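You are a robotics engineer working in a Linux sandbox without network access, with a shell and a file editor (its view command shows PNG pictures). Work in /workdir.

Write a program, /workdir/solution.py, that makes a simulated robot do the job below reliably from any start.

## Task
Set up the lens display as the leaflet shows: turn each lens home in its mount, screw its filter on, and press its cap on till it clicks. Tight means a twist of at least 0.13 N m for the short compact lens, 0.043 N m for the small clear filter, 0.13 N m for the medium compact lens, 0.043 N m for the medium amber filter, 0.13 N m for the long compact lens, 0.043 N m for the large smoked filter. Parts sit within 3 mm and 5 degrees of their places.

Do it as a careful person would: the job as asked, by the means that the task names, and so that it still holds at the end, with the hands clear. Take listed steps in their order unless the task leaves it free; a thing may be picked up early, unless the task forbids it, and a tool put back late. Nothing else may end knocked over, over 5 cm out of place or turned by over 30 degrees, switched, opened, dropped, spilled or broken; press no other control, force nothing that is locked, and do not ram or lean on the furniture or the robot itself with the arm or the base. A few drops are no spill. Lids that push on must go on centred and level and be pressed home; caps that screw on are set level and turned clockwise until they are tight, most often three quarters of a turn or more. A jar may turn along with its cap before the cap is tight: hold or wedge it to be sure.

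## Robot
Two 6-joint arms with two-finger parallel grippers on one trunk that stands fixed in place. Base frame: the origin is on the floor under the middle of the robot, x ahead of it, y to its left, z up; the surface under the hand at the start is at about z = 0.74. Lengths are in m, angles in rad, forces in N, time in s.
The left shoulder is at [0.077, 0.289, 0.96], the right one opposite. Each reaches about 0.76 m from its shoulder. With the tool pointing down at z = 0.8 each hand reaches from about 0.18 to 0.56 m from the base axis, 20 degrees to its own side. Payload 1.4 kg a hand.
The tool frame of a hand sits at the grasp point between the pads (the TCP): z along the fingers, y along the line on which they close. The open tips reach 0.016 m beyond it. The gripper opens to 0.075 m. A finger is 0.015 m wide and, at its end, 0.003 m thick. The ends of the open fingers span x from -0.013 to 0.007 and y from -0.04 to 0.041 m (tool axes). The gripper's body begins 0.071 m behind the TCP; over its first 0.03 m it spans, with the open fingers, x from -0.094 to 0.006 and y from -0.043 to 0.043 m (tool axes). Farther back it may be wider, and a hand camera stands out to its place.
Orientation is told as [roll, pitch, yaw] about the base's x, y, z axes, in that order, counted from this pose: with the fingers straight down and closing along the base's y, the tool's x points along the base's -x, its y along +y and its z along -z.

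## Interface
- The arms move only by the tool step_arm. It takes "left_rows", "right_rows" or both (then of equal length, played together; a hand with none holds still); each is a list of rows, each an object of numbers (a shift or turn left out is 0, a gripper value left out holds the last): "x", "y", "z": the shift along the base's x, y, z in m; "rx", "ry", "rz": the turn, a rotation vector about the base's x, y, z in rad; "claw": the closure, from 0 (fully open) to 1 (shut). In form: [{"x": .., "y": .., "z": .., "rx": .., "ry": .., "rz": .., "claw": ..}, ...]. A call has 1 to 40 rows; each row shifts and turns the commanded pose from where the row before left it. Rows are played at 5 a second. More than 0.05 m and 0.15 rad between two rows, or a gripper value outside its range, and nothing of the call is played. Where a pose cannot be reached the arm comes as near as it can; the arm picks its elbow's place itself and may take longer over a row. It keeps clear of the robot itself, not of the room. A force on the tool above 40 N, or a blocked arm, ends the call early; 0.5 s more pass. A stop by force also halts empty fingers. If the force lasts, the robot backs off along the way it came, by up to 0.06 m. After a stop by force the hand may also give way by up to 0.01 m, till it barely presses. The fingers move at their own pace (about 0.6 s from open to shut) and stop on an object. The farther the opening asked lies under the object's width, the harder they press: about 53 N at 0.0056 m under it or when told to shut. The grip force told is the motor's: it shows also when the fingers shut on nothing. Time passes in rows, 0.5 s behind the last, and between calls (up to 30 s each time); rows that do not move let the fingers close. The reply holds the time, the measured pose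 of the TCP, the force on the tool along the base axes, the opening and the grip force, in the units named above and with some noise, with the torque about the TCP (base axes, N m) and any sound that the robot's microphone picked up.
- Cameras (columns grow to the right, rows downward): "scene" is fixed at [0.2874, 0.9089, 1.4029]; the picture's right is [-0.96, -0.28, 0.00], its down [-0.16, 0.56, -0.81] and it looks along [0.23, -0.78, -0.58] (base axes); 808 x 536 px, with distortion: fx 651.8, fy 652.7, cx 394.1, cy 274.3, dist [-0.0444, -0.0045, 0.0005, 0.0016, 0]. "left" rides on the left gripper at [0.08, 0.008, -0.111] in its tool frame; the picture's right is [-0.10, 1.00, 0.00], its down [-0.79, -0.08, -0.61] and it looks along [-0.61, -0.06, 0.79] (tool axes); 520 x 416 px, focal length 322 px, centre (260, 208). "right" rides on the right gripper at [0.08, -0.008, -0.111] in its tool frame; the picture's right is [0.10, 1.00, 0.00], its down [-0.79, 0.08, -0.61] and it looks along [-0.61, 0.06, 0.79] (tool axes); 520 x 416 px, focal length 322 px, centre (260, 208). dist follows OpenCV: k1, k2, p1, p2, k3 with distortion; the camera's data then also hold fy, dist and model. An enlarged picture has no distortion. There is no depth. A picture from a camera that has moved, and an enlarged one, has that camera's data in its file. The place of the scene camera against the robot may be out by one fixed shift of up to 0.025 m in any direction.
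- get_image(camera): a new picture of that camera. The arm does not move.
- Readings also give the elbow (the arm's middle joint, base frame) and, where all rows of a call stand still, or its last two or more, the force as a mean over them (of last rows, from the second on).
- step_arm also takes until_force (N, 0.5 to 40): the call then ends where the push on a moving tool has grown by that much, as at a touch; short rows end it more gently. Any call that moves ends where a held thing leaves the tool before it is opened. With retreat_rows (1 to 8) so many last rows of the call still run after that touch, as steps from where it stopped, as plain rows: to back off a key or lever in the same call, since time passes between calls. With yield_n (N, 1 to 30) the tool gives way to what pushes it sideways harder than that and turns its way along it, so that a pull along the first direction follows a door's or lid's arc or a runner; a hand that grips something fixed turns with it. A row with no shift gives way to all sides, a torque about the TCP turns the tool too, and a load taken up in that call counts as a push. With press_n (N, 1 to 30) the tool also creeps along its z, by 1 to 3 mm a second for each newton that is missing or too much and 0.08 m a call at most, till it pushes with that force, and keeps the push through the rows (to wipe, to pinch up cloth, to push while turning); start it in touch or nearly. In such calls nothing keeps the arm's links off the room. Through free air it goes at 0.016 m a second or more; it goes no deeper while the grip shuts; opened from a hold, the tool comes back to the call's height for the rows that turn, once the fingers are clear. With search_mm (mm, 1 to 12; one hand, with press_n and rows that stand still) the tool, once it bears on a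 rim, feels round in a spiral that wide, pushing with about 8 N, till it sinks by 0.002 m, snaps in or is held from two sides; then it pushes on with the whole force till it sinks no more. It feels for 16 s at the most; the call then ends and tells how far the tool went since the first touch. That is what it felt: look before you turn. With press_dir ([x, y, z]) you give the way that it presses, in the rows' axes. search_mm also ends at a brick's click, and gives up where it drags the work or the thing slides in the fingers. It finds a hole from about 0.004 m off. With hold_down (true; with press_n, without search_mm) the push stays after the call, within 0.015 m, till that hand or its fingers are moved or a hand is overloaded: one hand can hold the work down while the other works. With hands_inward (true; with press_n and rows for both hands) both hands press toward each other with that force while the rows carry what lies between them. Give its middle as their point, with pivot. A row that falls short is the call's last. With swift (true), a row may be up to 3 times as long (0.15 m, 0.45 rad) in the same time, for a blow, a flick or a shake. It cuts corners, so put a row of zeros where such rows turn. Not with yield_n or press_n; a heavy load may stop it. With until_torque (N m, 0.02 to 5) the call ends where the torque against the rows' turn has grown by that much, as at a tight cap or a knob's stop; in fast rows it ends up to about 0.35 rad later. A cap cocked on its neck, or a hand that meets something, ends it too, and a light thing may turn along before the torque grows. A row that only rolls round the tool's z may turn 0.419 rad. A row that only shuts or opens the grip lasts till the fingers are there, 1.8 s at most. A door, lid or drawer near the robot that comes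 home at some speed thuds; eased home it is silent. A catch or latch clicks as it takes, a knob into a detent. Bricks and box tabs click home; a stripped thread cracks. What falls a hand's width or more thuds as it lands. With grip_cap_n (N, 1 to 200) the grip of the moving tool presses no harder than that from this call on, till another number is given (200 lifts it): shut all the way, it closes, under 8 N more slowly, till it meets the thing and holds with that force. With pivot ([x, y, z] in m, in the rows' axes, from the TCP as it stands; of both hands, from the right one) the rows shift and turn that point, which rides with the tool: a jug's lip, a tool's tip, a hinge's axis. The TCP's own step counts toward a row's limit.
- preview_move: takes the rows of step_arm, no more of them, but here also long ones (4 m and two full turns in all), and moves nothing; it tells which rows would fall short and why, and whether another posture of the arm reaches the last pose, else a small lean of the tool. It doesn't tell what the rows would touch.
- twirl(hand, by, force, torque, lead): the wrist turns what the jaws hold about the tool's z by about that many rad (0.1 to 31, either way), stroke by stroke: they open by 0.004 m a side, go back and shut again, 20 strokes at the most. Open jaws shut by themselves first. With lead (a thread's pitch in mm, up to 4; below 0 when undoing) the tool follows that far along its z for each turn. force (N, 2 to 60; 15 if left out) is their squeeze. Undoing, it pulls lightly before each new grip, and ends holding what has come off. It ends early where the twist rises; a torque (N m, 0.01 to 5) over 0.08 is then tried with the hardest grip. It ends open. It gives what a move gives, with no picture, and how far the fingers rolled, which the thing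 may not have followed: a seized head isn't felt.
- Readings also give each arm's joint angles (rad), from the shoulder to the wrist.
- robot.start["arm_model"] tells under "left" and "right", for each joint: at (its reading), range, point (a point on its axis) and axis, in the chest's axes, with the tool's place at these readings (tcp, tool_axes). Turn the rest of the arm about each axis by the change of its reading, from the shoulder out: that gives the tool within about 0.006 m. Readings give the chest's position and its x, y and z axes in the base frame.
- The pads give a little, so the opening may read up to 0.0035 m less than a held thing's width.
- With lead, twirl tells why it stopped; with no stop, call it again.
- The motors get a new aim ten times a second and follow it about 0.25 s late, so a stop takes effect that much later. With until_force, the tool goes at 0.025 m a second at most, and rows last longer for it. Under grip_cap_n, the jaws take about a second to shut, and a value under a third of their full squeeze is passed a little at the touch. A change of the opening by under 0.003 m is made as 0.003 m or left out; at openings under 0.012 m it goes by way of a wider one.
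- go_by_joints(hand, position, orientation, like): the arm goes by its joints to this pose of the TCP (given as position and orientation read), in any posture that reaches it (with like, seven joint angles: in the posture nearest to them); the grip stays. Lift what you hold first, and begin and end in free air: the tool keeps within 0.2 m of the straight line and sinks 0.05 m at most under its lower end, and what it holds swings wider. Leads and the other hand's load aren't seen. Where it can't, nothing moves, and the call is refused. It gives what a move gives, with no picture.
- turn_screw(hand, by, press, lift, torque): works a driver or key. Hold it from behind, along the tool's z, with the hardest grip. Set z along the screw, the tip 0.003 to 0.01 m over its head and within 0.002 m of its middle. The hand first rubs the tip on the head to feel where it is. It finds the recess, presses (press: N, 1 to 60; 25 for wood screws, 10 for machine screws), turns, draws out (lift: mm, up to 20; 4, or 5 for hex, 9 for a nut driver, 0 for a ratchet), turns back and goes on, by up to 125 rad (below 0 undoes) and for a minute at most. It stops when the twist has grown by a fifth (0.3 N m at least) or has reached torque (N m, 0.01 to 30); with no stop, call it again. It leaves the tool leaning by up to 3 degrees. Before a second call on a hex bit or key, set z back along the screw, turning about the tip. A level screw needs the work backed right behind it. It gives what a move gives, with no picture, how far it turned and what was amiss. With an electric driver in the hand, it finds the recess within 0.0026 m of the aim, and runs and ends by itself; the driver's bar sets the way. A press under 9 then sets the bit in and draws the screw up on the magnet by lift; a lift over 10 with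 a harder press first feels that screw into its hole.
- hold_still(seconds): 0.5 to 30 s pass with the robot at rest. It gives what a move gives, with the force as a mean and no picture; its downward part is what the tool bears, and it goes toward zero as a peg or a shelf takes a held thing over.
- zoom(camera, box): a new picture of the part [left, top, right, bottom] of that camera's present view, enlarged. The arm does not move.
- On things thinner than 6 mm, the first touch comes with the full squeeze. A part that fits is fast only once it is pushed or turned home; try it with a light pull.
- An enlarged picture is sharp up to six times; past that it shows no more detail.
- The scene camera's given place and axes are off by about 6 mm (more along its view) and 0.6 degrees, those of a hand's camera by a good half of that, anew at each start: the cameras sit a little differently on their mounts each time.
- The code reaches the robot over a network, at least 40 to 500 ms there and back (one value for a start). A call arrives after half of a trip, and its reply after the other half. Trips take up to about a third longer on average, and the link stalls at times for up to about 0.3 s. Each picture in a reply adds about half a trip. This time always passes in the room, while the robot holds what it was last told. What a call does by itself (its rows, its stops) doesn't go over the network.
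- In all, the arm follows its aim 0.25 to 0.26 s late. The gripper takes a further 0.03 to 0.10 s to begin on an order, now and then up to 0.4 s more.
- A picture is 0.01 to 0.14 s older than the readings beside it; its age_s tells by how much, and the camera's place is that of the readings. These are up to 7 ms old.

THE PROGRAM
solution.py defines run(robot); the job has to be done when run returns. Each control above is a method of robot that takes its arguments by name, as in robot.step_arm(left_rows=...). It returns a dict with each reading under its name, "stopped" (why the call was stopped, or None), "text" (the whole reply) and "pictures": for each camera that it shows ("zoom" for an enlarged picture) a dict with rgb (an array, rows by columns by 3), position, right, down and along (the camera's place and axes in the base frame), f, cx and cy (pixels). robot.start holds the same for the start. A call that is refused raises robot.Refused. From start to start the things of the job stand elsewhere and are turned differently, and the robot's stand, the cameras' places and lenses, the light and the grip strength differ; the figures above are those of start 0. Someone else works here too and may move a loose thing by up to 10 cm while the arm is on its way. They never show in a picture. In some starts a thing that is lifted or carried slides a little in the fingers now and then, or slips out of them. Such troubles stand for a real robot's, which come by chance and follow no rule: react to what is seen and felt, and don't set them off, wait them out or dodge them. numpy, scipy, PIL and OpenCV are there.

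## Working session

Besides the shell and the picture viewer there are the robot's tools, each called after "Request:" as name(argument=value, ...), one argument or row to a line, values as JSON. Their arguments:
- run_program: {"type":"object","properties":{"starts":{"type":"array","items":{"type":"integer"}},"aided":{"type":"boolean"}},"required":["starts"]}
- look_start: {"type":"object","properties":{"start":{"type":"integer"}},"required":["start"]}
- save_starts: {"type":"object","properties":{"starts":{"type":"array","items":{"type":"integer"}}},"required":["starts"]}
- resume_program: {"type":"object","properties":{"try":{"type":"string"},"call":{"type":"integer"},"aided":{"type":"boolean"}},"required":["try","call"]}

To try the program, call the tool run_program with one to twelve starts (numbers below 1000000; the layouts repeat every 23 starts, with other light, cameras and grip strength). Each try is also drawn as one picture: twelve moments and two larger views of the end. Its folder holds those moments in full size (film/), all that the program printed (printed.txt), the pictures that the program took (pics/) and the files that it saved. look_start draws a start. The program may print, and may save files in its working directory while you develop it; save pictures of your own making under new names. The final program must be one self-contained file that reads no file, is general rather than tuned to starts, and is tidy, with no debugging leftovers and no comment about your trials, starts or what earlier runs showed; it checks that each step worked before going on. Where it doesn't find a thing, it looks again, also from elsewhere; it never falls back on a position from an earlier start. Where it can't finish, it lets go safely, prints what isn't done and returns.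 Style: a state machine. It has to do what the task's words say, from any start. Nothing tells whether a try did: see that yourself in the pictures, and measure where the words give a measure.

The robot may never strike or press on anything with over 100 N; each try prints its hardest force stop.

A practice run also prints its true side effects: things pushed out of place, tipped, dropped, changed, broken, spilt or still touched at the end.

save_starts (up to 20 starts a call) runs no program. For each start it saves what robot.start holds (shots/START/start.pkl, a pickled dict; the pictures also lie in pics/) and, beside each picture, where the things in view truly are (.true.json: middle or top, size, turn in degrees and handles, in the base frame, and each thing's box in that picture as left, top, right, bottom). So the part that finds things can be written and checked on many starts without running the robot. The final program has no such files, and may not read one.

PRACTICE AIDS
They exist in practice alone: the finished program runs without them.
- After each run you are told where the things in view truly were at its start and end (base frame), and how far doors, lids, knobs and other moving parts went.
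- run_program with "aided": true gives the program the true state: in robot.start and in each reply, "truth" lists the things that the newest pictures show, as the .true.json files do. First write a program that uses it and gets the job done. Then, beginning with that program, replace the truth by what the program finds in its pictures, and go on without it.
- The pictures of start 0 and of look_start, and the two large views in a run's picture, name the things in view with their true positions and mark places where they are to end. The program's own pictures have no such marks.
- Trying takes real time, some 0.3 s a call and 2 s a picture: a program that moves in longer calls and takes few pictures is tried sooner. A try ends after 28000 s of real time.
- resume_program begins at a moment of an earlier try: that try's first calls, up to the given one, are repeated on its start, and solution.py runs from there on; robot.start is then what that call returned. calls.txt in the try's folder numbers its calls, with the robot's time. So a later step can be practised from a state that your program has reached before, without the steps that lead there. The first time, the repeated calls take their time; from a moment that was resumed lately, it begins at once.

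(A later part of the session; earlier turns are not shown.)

Request:
run_program(
  starts=[115,116,120,133,136,130],
  aided=true,
)

```text
start 115: the program ran to its end; ended at 4228 s after 2536 calls; force stops 0; side effects: none; picture: runs/041_start115/film.png
truly, at the start (base frame, m): lens display rail middle [0.382, 0.076, 0.752], turned 2.0 degrees; short compact lens middle [0.513, 0.229, 0.76], turned 151.0 degrees; small clear filter middle [0.485, -0.248, 0.759], turned -85.0 degrees; small pinch cap middle [0.503, -0.138, 0.759], turned -80.0 degrees; medium compact lens middle [0.601, 0.127, 0.767], turned -83.0 degrees; medium amber filter middle [0.393, -0.117, 0.759], turned -65.0 degrees; medium pinch cap middle [0.549, -0.203, 0.759], turned -66.0 degrees; long compact lens middle [0.75, 0.514, 0.769], turned -56.0 degrees; large smoked filter middle [0.439, -0.182, 0.759], turned -45.0 degrees; large pinch cap middle [0.457, -0.072, 0.759], turned -52.0 degrees; filter board middle [0.471, -0.16, 0.747], turned -55.0 degrees; lens holder middle [0.535, 0.42, 0.747], turned -122.0 degrees
truly, at the end (base frame, m): lens display rail middle [0.382, 0.077, 0.752], turned 2.0 degrees; short compact lens middle [0.289, 0.082, 0.778], turned 138.0 degrees; small clear filter middle [0.502, -0.178, 0.751], turned -58.0 degrees; small pinch cap middle [0.524, -0.135, 0.759], turned -91.0 degrees; medium compact lens middle [0.381, 0.086, 0.785], turned -165.0 degrees; medium amber filter middle [0.381, 0.086, 0.815], turned -46.0 degrees; medium pinch cap middle [0.381, 0.086, 0.822], turned -30.0 degrees; long compact lens middle [0.473, 0.089, 0.797], turned 77.0 degrees; large smoked filter middle [0.473, 0.089, 0.839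], turned 94.0 degrees; large pinch cap middle [0.473, 0.089, 0.846], turned -59.0 degrees; lens holder middle [0.535, 0.42, 0.747], turned -122.0 degrees
short lens: the left arm was stopped on its way (stopped in row 9 (left hand): the held thing left the tool; the commanded pose is now the measured one)
short lens: the left arm was stopped on its way (stopped in row 12 (left hand): the held thing left the tool; the commanded pose is now the measured one)
short lens: the left arm was stopped on its way (stopped in row 14 (left hand): the held thing left the tool; the commanded pose is now the measured one)
short lens: the left arm was stopped on its way (stopped in row 16 (left hand): the held thing left the tool; the commanded pose is now the measured one)
short lens: the left arm was stopped on its way (stopped in row 8 (left hand): the held thing left the tool; the commanded pose is now the measured one)
long lens: no arm can take it where it is
long lens: the left arm was stopped on its way (stopped in row 17 (left hand): the held thing left the tool; the commanded pose is now the measured one)
clear filter: the right arm was stopped on its way (test: the held thing left the tool)
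clear filter: it is not to be seen
clear filter: it is not to be seen
clear filter: it is not to be seen
clear filter: it is not to be seen
clear filter: it is not to be seen
amber filter: the right arm was stopped on its way (test: the held thing left the tool)
smoked filter: the right arm was stopped on its way (test: the held thing left the tool)
smoked filter: it is not between the fingers
smoked filter: it is not in the fingers
smoked filter: the hand does not get to its place
medium cap: the right arm was stopped on its way (test: the held thing left the tool)
large cap: the left arm was stopped on its way (test: the held thing left the tool)
Not done: clear filter, small cap

start 116: the program ran to its end; ended at 4096 s after 2585 calls; force stops 0; side effects: none; picture: runs/041_start116/film.png
truly, at the start (base frame, m): lens display rail middle [0.567, 0.031, 0.752], turned 125.0 degrees; short compact lens middle [0.402, 0.322, 0.76], turned 156.0 degrees; small clear filter middle [0.487, -0.404, 0.759], turned -102.0 degrees; small pinch cap middle [0.538, -0.304, 0.759], turned -97.0 degrees; medium compact lens middle [0.688, 0.483, 0.767], turned 142.0 degrees; medium amber filter middle [0.439, -0.251, 0.759], turned -82.0 degrees; medium pinch cap middle [0.562, -0.38, 0.759], turned -83.0 degrees; long compact lens middle [0.641, 0.272, 0.769], turned -130.0 degrees; large smoked filter middle [0.463, -0.327, 0.759], turned -62.0 degrees; large pinch cap middle [0.513, -0.228, 0.759], turned -69.0 degrees; lens holder middle [0.591, 0.331, 0.747], turned -133.0 degrees; filter board middle [0.5, -0.316, 0.747], turned -72.0 degrees
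truly, at the end (base frame, m): lens display rail middle [0.566, 0.031, 0.752], turned 125.0 degrees; short compact lens middle [0.612, -0.05, 0.778], turned 44.0 degrees; small clear filter middle [0.612, -0.05, 0.801], turned -77.0 degrees; small pinch cap middle [0.612, -0.05, 0.808], turned -153.0 degrees; medium compact lens middle [0.559, 0.026, 0.785], turned 81.0 degrees; medium amber filter middle [0.559, 0.026, 0.815], turned -50.0 degrees; medium pinch cap middle [0.517, -0.053, 0.745], turned -108.0 degrees; long compact lens middle [0.507, 0.101, 0.797], turned -169.0 degrees; large smoked filter middle [0.537, 0.062, 0.783], turned 62.0 degrees; large pinch cap middle [0.513, -0.228, 0.759], turned -69.0 degrees; filter board middle [0.5, -0.316, 0.747], turned -72.0 degrees
medium lens: the left arm was stopped on its way (stopped in row 11 (left hand): the held thing left the tool; the commanded pose is now the measured one)
clear filter: the right arm was stopped on its way (test: the held thing left the tool)
amber filter: the right arm was stopped on its way (test: the held thing left the tool)
smoked filter: the right arm was stopped on its way (test: the held thing left the tool)
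smoked filter: it is not to be seen
smoked filter: it is not to be seen
smoked filter: it is not to be seen
smoked filter: it is not to be seen
smoked filter: it is not to be seen
small cap: the right arm was stopped on its way (test: the held thing left the tool)
small cap: it is not in the fingers
medium cap: the right arm was stopped on its way (test: the held thing left the tool)
medium cap: it is not to be seen
medium cap: it is not to be seen
medium cap: it is not to be seen
medium cap: it is not to be seen
medium cap: it is not to be seen
Not done: smoked filter, medium cap, large cap

start 120: the program ran to its end; ended at 2100 s after 1586 calls; force stops 0; side effects: none; picture: runs/041_start120/film.png
truly, at the start (base frame, m): lens display rail middle [0.357, 0.151, 0.752], turned 19.0 degrees; short compact lens middle [0.439, 0.396, 0.76], turned -125.0 degrees; small clear filter middle [0.445, -0.238, 0.759], turned -82.0 degrees; small pinch cap middle [0.456, -0.127, 0.759], turned -77.0 degrees; medium compact lens middle [0.626, 0.171, 0.767], turned 123.0 degrees; medium amber filter middle [0.346, -0.113, 0.759], turned -62.0 degrees; medium pinch cap middle [0.506, -0.19, 0.759], turned -63.0 degrees; long compact lens middle [0.674, 0.571, 0.769], turned -90.0 degrees; large smoked filter middle [0.395, -0.176, 0.759], turned -42.0 degrees; large pinch cap middle [0.407, -0.064, 0.759], turned -49.0 degrees; filter board middle [0.426, -0.151, 0.747], turned -52.0 degrees
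truly, at the end (base frame, m): lens display rail middle [0.357, 0.151, 0.752], turned 19.0 degrees; short compact lens middle [0.267, 0.129, 0.778], turned 84.0 degrees; small clear filter middle [0.433, -0.101, 0.759], turned -64.0 degrees; small pinch cap middle [0.458, -0.128, 0.759], turned -77.0 degrees; medium compact lens middle [0.354, 0.159, 0.785], turned 3.0 degrees; medium amber filter middle [0.354, 0.159, 0.815], turned 18.0 degrees; medium pinch cap middle [0.354, 0.159, 0.822], turned -19.0 degrees; long compact lens middle [0.441, 0.19, 0.797], turned 117.0 degrees; large smoked filter middle [0.441, 0.19, 0.839], turned -11.0 degrees; large pinch cap middle [0.441, 0.19, 0.846], turned -9.0 degrees; lens holder middle [0.536, 0.421, 0.747], turned -122.0 degrees
long lens: the left arm was stopped on its way (stopped in row 11 (left hand): the held thing left the tool; the commanded pose is now the measured one)
clear filter: the right arm was stopped on its way (test: the held thing left the tool)
clear filter: it is not to be seen
clear filter: it is not to be seen
clear filter: it is not to be seen
clear filter: the hand does not get to its place
clear filter: it is not to be seen
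amber filter: the left arm was stopped on its way (test: the held thing left the tool)
amber filter: no arm can take it where it is
smoked filter: the left arm was stopped on its way (test: the held thing left the tool)
medium cap: the right arm was stopped on its way (test: the held thing left the tool)
large cap: the left arm was stopped on its way (test: the held thing left the tool)
Not done: clear filter, small cap

start 133: the program ran to its end; ended at 2635 s after 1801 calls; force stops 0; side effects: none; picture: runs/041_start133/film.png
truly, at the start (base frame, m): lens display rail middle [0.511, 0.025, 0.752], turned 4.0 degrees; short compact lens middle [0.653, 0.187, 0.76], turned 57.0 degrees; small clear filter middle [0.467, -0.32, 0.759], turned -97.0 degrees; small pinch cap middle [0.507, -0.215, 0.759], turned -92.0 degrees; medium compact lens middle [0.37, 0.203, 0.767], turned 53.0 degrees; medium amber filter middle [0.404, -0.172, 0.759], turned -77.0 degrees; medium pinch cap middle [0.539, -0.289, 0.759], turned -78.0 degrees; long compact lens middle [0.737, 0.265, 0.769], turned 91.0 degrees; large smoked filter middle [0.435, -0.246, 0.759], turned -57.0 degrees; large pinch cap middle [0.476, -0.142, 0.759], turned -64.0 degrees; filter board middle [0.471, -0.231, 0.747], turned -67.0 degrees
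truly, at the end (base frame, m): lens display rail middle [0.51, 0.025, 0.752], turned 4.0 degrees; short compact lens middle [0.418, 0.027, 0.778], turned -44.0 degrees; small clear filter middle [0.418, 0.027, 0.801], turned -63.0 degrees; small pinch cap middle [0.418, 0.027, 0.808], turned -44.0 degrees; medium compact lens middle [0.51, 0.034, 0.785], turned -17.0 degrees; medium amber filter middle [0.51, 0.034, 0.815], turned -66.0 degrees; medium pinch cap middle [0.51, 0.034, 0.822], turned -47.0 degrees; long compact lens middle [0.601, 0.04, 0.797], turned 6.0 degrees; large smoked filter middle [0.601, 0.04, 0.839], turned -10.0 degrees; large pinch cap middle [0.601, 0.04, 0.846], turned -98.0 degrees; lens holder middle [0.535, 0.37, 0.747], turned -122.0 degrees; filter board middle [0.471, -0.231, 0.747], turned -67.0 degrees
long lens: no arm can take it where it is
clear filter: the right arm was stopped on its way (test: the held thing left the tool)
clear filter: it is not between the fingers
clear filter: no arm can take it where it is
amber filter: the right arm was stopped on its way (test: the held thing left the tool)
smoked filter: the right arm was stopped on its way (test: the held thing left the tool)
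small cap: the right arm was stopped on its way (test: the held thing left the tool)
medium cap: the right arm was stopped on its way (test: the held thing left the tool)
large cap: the left arm was stopped on its way (test: the held thing left the tool)
The lens display is set up.

start 136: the program ran to its end; ended at 2635 s after 1942 calls; force stops 0; side effects: show cups was pushed out of place; picture: runs/041_start136/film.png
truly, at the start (base frame, m): lens display rail middle [0.384, 0.126, 0.752], turned 8.0 degrees; short compact lens middle [0.604, 0.163, 0.76], turned -155.0 degrees; small clear filter middle [0.464, -0.193, 0.759], turned -84.0 degrees; small pinch cap middle [0.481, -0.083, 0.759], turned -79.0 degrees; medium compact lens middle [0.682, 0.525, 0.767], turned 111.0 degrees; medium amber filter middle [0.371, -0.064, 0.759], turned -64.0 degrees; medium pinch cap middle [0.527, -0.148, 0.759], turned -65.0 degrees; long compact lens middle [0.785, 0.49, 0.769], turned -47.0 degrees; large smoked filter middle [0.417, -0.129, 0.759], turned -44.0 degrees; large pinch cap middle [0.434, -0.018, 0.759], turned -51.0 degrees; lens holder middle [0.535, 0.47, 0.747], turned -122.0 degrees; filter board middle [0.449, -0.106, 0.747], turned -54.0 degrees
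truly, at the end (base frame, m): lens display rail middle [0.384, 0.126, 0.752], turned 8.0 degrees; short compact lens middle [0.292, 0.122, 0.778], turned 64.0 degrees; small clear filter middle [0.46, -0.165, 0.756], turned -80.0 degrees; small pinch cap middle [0.481, -0.082, 0.759], turned -79.0 degrees; medium compact lens middle [0.383, 0.135, 0.785], turned -50.0 degrees; medium amber filter middle [0.383, 0.135, 0.815], turned -59.0 degrees; medium pinch cap middle [0.383, 0.135, 0.822], turned -47.0 degrees; long compact lens middle [0.474, 0.148, 0.797], turned -131.0 degrees; large smoked filter middle [0.474, 0.148, 0.839], turned -39.0 degrees; large pinch cap middle [0.474, 0.148, 0.846], turned -173.0 degrees; lens holder middle [0.47, 0.217, 0.756], turned -173.0 degrees
long lens: no arm can take it where it is
long lens: no arm can take it where it is
long lens: no arm can take it where it is
long lens: no arm can take it where it is
long lens: no arm can take it where it is
long lens: the hand does not get to its place
long lens: no arm can take it where it is
clear filter: the right arm was stopped on its way (test: the held thing left the tool)
clear filter: it is not to be seen
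clear filter: the left arm was stopped on its way (stopped in row 23 (left hand): the held thing left the tool; the commanded pose is now the measured one)
clear filter: it is not to be seen
clear filter: it is not to be seen
clear filter: it is not to be seen
amber filter: the left arm was stopped on its way (test: the held thing left the tool)
smoked filter: the left arm was stopped on its way (test: the held thing left the tool)
medium cap: the right arm was stopped on its way (test: the held thing left the tool)
large cap: the left arm was stopped on its way (test: the held thing left the tool)
Not done: clear filter, small cap

start 130: the program ran to its end; ended at 1799 s after 1156 calls; force stops 0; side effects: none; picture: runs/041_start130/film.png
truly, at the start (base frame, m): lens display rail middle [0.482, 0.132, 0.752], turned -63.0 degrees; short compact lens middle [0.69, 0.419, 0.76], turned 23.0 degrees; small clear filter middle [0.491, -0.263, 0.759], turned -107.0 degrees; small pinch cap middle [0.549, -0.167, 0.759], turned -102.0 degrees; medium compact lens middle [0.601, 0.347, 0.767], turned 95.0 degrees; medium amber filter middle [0.454, -0.108, 0.759], turned -87.0 degrees; medium pinch cap middle [0.567, -0.245, 0.759], turned -88.0 degrees; long compact lens middle [0.681, 0.513, 0.769], turned -92.0 degrees; large smoked filter middle [0.473, -0.185, 0.759], turned -67.0 degrees; large pinch cap middle [0.53, -0.09, 0.759], turned -74.0 degrees; lens holder middle [0.535, 0.42, 0.747], turned -122.0 degrees
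truly, at the end (base frame, m): lens display rail middle [0.482, 0.133, 0.752], turned -63.0 degrees; short compact lens middle [0.448, 0.219, 0.778], turned -78.0 degrees; small clear filter middle [0.448, 0.219, 0.801], turned -51.0 degrees; small pinch cap middle [0.448, 0.219, 0.808], turned -55.0 degrees; medium compact lens middle [0.49, 0.137, 0.785], turned 3.0 degrees; medium amber filter middle [0.537, 0.111, 0.761], turned 149.0 degrees; medium pinch cap middle [0.567, -0.245, 0.759], turned -88.0 degrees; long compact lens middle [0.532, 0.055, 0.797], turned 60.0 degrees; large smoked filter middle [0.532, 0.055, 0.839], turned -135.0 degrees; large pinch cap middle [0.532, 0.055, 0.846], turned -65.0 degrees; lens holder middle [0.536, 0.421, 0.747], turned -122.0 degrees
clear filter: the right arm was stopped on its way (test: the held thing left the tool)
amber filter: the left arm was stopped on its way (test: the held thing left the tool)
amber filter: no arm can take it where it is
amber filter: no arm can take it where it is
amber filter: no arm can take it where it is
amber filter: no arm can take it where it is
amber filter: no arm can take it where it is
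amber filter: no arm can take it where it is
amber filter: no arm can take it where it is
amber filter: no arm can take it where it is
amber filter: no arm can take it where it is
smoked filter: the right arm was stopped on its way (test: the held thing left the tool)
small cap: the right arm was stopped on its way (test: the held thing left the tool)
large cap: the right arm was stopped on its way (test: the held thing left the tool)
Not done: amber filter, medium cap
```

```bash
cd /workdir/runs; for s in 136 133; do echo "--- $s"; awk '/== find long/{c=1} /== (carry|insert) long/{exit} c' 041_start$s/log.txt | grep "== roll\|lower\|PRINT\|move \|== pick" | cut -c1-140 | head -44; done
```

```text
--- 136
 222  310.4 == roll long lens left [775.9 505.9 770.3] true [785.0 490.0 769.0] tilt 90 yaw -47.0
 234  329.1     lower [-0.0 0.9 3.9] rot 0.2 calls 4 
 245  344.6 PRINT long lens: no arm can take it where it is
 253  351.9 == roll long lens left [773.3 499.0 769.9] true [782.0 487.0 769.0] tilt 90 yaw -137.0
 265  370.4     lower [0.3 -0.2 3.0] rot 0.1 calls 4 
 272  378.9 == roll long lens left [766.5 496.3 770.0] true [775.0 480.0 769.0] tilt 90 yaw -137.0
 284  393.3     lower [0.0 0.9 2.0] rot 0.2 calls 4 
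 294  407.3 PRINT long lens: no arm can take it where it is
 301  413.6 == roll long lens left [766.9 492.4 770.2] true [775.0 481.0 769.0] tilt 90 yaw -137.0
 313  432.6     lower [0.5 -0.8 4.0] rot 0.3 calls 4 
 323  446.9 PRINT long lens: no arm can take it where it is
 330  453.2 == roll long lens left [767.0 493.2 770.2] true [775.0 481.0 769.0] tilt 90 yaw -137.0
 342  471.9     lower [0.5 -0.6 3.3] rot 0.1 calls 4 
 352  486.3 PRINT long lens: no arm can take it where it is
 359  492.7 == roll long lens left [772.8 501.2 770.0] true [782.0 487.0 769.0] tilt 90 yaw -137.0
 370  509.9     lower [0.5 0.6 5.4] rot 0.1 calls 3 
 376  517.4 == roll long lens left [764.7 494.9 771.0] true [774.0 479.0 769.0] tilt 90 yaw -137.0
 388  532.4     lower [0.2 0.6 1.7] rot 0.2 calls 4 
 398  546.6 == roll long lens left [787.9 513.0 770.1] true [794.0 499.0 769.0] tilt 90 yaw 43.0
 411  566.1     lower [0.8 0.4 3.5] rot 0.1 calls 4 
 417  573.7 == roll long lens left [779.4 509.0 770.4] true [788.0 493.0 769.0] tilt 90 yaw 43.0
 430  589.0     lower [0.3 1.0 2.8] rot 0.1 calls 4 
 436  596.5 == roll long lens left [770.7 501.3 770.9] true [780.0 485.0 769.0] tilt 90 yaw -137.0
 448  610.3     lower [-0.4 0.3 3.1] rot 0.1 calls 4 
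 458  624.9 PRINT long lens: no arm can take it where it is
 465  631.5 == roll long lens left [767.0 492.4 770.5] true [775.0 481.0 769.0] tilt 90 yaw -137.0
 477  650.1     lower [0.4 -0.7 3.3] rot 0.2 calls 4 
 483  657.6 == roll long lens left [753.0 483.9 771.0] true [762.0 468.0 769.0] tilt 90 yaw -137.0
 545  836.2 PRINT long lens: the hand does not get to its place
 553  844.8 == roll long lens left [771.9 491.5 771.6] true [780.0 475.0 769.0] tilt 90 yaw -123.0
 565  864.0     lower [0.4 0.3 3.0] rot 0.2 calls 4 
 571  870.9 == roll long lens left [766.8 482.7 771.9] true [775.0 468.0 769.0] tilt 90 yaw -123.0
 583  885.1     lower [-0.3 1.1 1.6] rot 0.2 calls 4 
 593  899.2 PRINT long lens: no arm can take it where it is
 600  905.8 == roll long lens left [756.3 462.1 770.1] true [763.0 450.0 769.0] tilt 90 yaw -122.0
 613  925.7     lower [0.4 0.1 3.2] rot 0.2 calls 5 
 619  933.2 == roll long lens left [749.8 459.3 770.3] true [758.0 442.0 769.0] tilt 90 yaw -122.0
 631  948.1     lower [-1.2 1.0 0.3] rot 0.2 calls 4 
 637  955.6    move left lean -40 cost 5.6 [440.0 300.0 818.0][0. 0. 1.] spots 82
 637  955.6 == pick long lens left [744.5 449.4 771.8] true [753.0 434.0 769.0] tilt 90 yaw -122.0
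--- 133
 220  324.4 == roll long lens left [752.5 267.9 765.2] true [737.0 265.0 769.0] tilt 90 yaw 91.0
 231  343.4     lower [0.8 -0.2 4.2] rot 0.1 calls 4 
 241  359.0 PRINT long lens: no arm can take it where it is
 248  366.7 == roll long lens left [756.2 265.6 766.7] true [743.0 265.0 769.0] tilt 90 yaw 1.0
 260  387.4     lower [2.5 -0.1 2.4] rot 0.5 calls 4 
 266  395.2 == roll long lens left [742.8 269.4 766.4] true [733.0 265.0 769.0] tilt 90 yaw -179.0
 277  410.1     lower [0.4 -0.7 2.3] rot 0.3 calls 3 
 283  418.1 == roll long lens left [731.8 269.3 766.9] true [722.0 265.0 769.0] tilt 90 yaw -179.0
 293  432.1     lower [-0.6 0.4 3.5] rot 0.1 calls 3 
 299  440.6 == roll long lens left [723.0 269.2 767.3] true [713.0 265.0 769.0] tilt 90 yaw -179.0
 311  457.2     lower [-0.2 0.1 3.4] rot 0.3 calls 4 
 317  465.6 == roll long lens left [715.0 269.4 767.3] true [705.0 265.0 769.0] tilt 90 yaw -179.0
 330  486.1     lower [0.1 -2.3 3.8] rot 0.6 calls 4 
 336  494.1 == roll long lens left [708.3 269.8 768.2] true [699.0 265.0 769.0] tilt 90 yaw -179.0
 349  511.1     lower [0.0 -0.0 2.2] rot 0.2 calls 5 
 355  519.5    move left lean -100 cost 10.3 [412.4 432.4 769.0][-0.7 -0.7 -0. ] spots 61
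 355  519.5 == roll long lens left [684.6 269.1 768.1] true [676.0 264.0 769.0] tilt 90 yaw -179.0
 367  538.7     lower [1.6 -0.8 3.3] rot 0.6 calls 4 
 373  547.1    move left lean -100 cost 7.0 [412.4 432.4 769.0][-0.7 -0.7 -0. ] spots 61
 373  547.1 == pick long lens left [662.1 257.9 756.4] true [632.0 264.0 769.0] tilt 90 yaw 1.0
 377  558.3    move left lean -100 cost 7.2 [412.4 432.4 769.0][-0.7 -0.7 -0. ] spots 61
 377  558.3 == pick long lens left [643.2 267.9 768.0] true [633.0 264.0 769.0] tilt 90 yaw 1.0
```

```bash
cd /workdir/src; wc -l p[0-9]_*.py; cat build.py; awk 'length>120' p[0-9]_*.py
```

```text
   173 p1_geometry.py
   236 p2_vision.py
   307 p3_things.py
   187 p4_finders.py
   298 p5_arm.py
   204 p6_plans.py
   740 p7_job.py
  2145 total
"""build.py [final] [resume=RUN:call:state] [verbose=a,b] [extra=file] [parts=N]"""
import sys,glob,pickle,zlib,re
o=dict(a.split('=',1) if '=' in a else (a,1) for a in sys.argv[1:])
s=''.join(open(f).read() for f in sorted(glob.glob('/workdir/src/p[0-9]_*.py')))
if 'final' not in o:
    res=None
    if 'resume' in o:
        run,n,st=o['resume'].split(':'); S=pickle.load(open(glob.glob(f'/workdir/runs/{run}*/fits.pkl')[0],'rb'))['snap']; res=(int(n),st,zlib.compress(S[int(n),st]))
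    job=s[s.index('    # States: getting to know'):]; states=[n for n in re.findall(r'\n    def (\w+)\(self\):',job)]
    s+='\nRESUME=%r\nVERBOSE=%r\nSTATES=%r\n'%(res,o.get('verbose','').split(','),states)+open('/workdir/src/log_wrap.py').read()
    if 'parts' in o: s+='''
def halt_(j):
    if len(j.waiting)<=9-%s: raise Halt
wrap(Job,'next_part',before=halt_)
'''%o['parts']
    if 'extra' in o: s+=open(o['extra']).read()
compile(s,'s','exec'); open('/workdir/solution.py','w').write(s); print(len(s.split('\n')),'lines')
```

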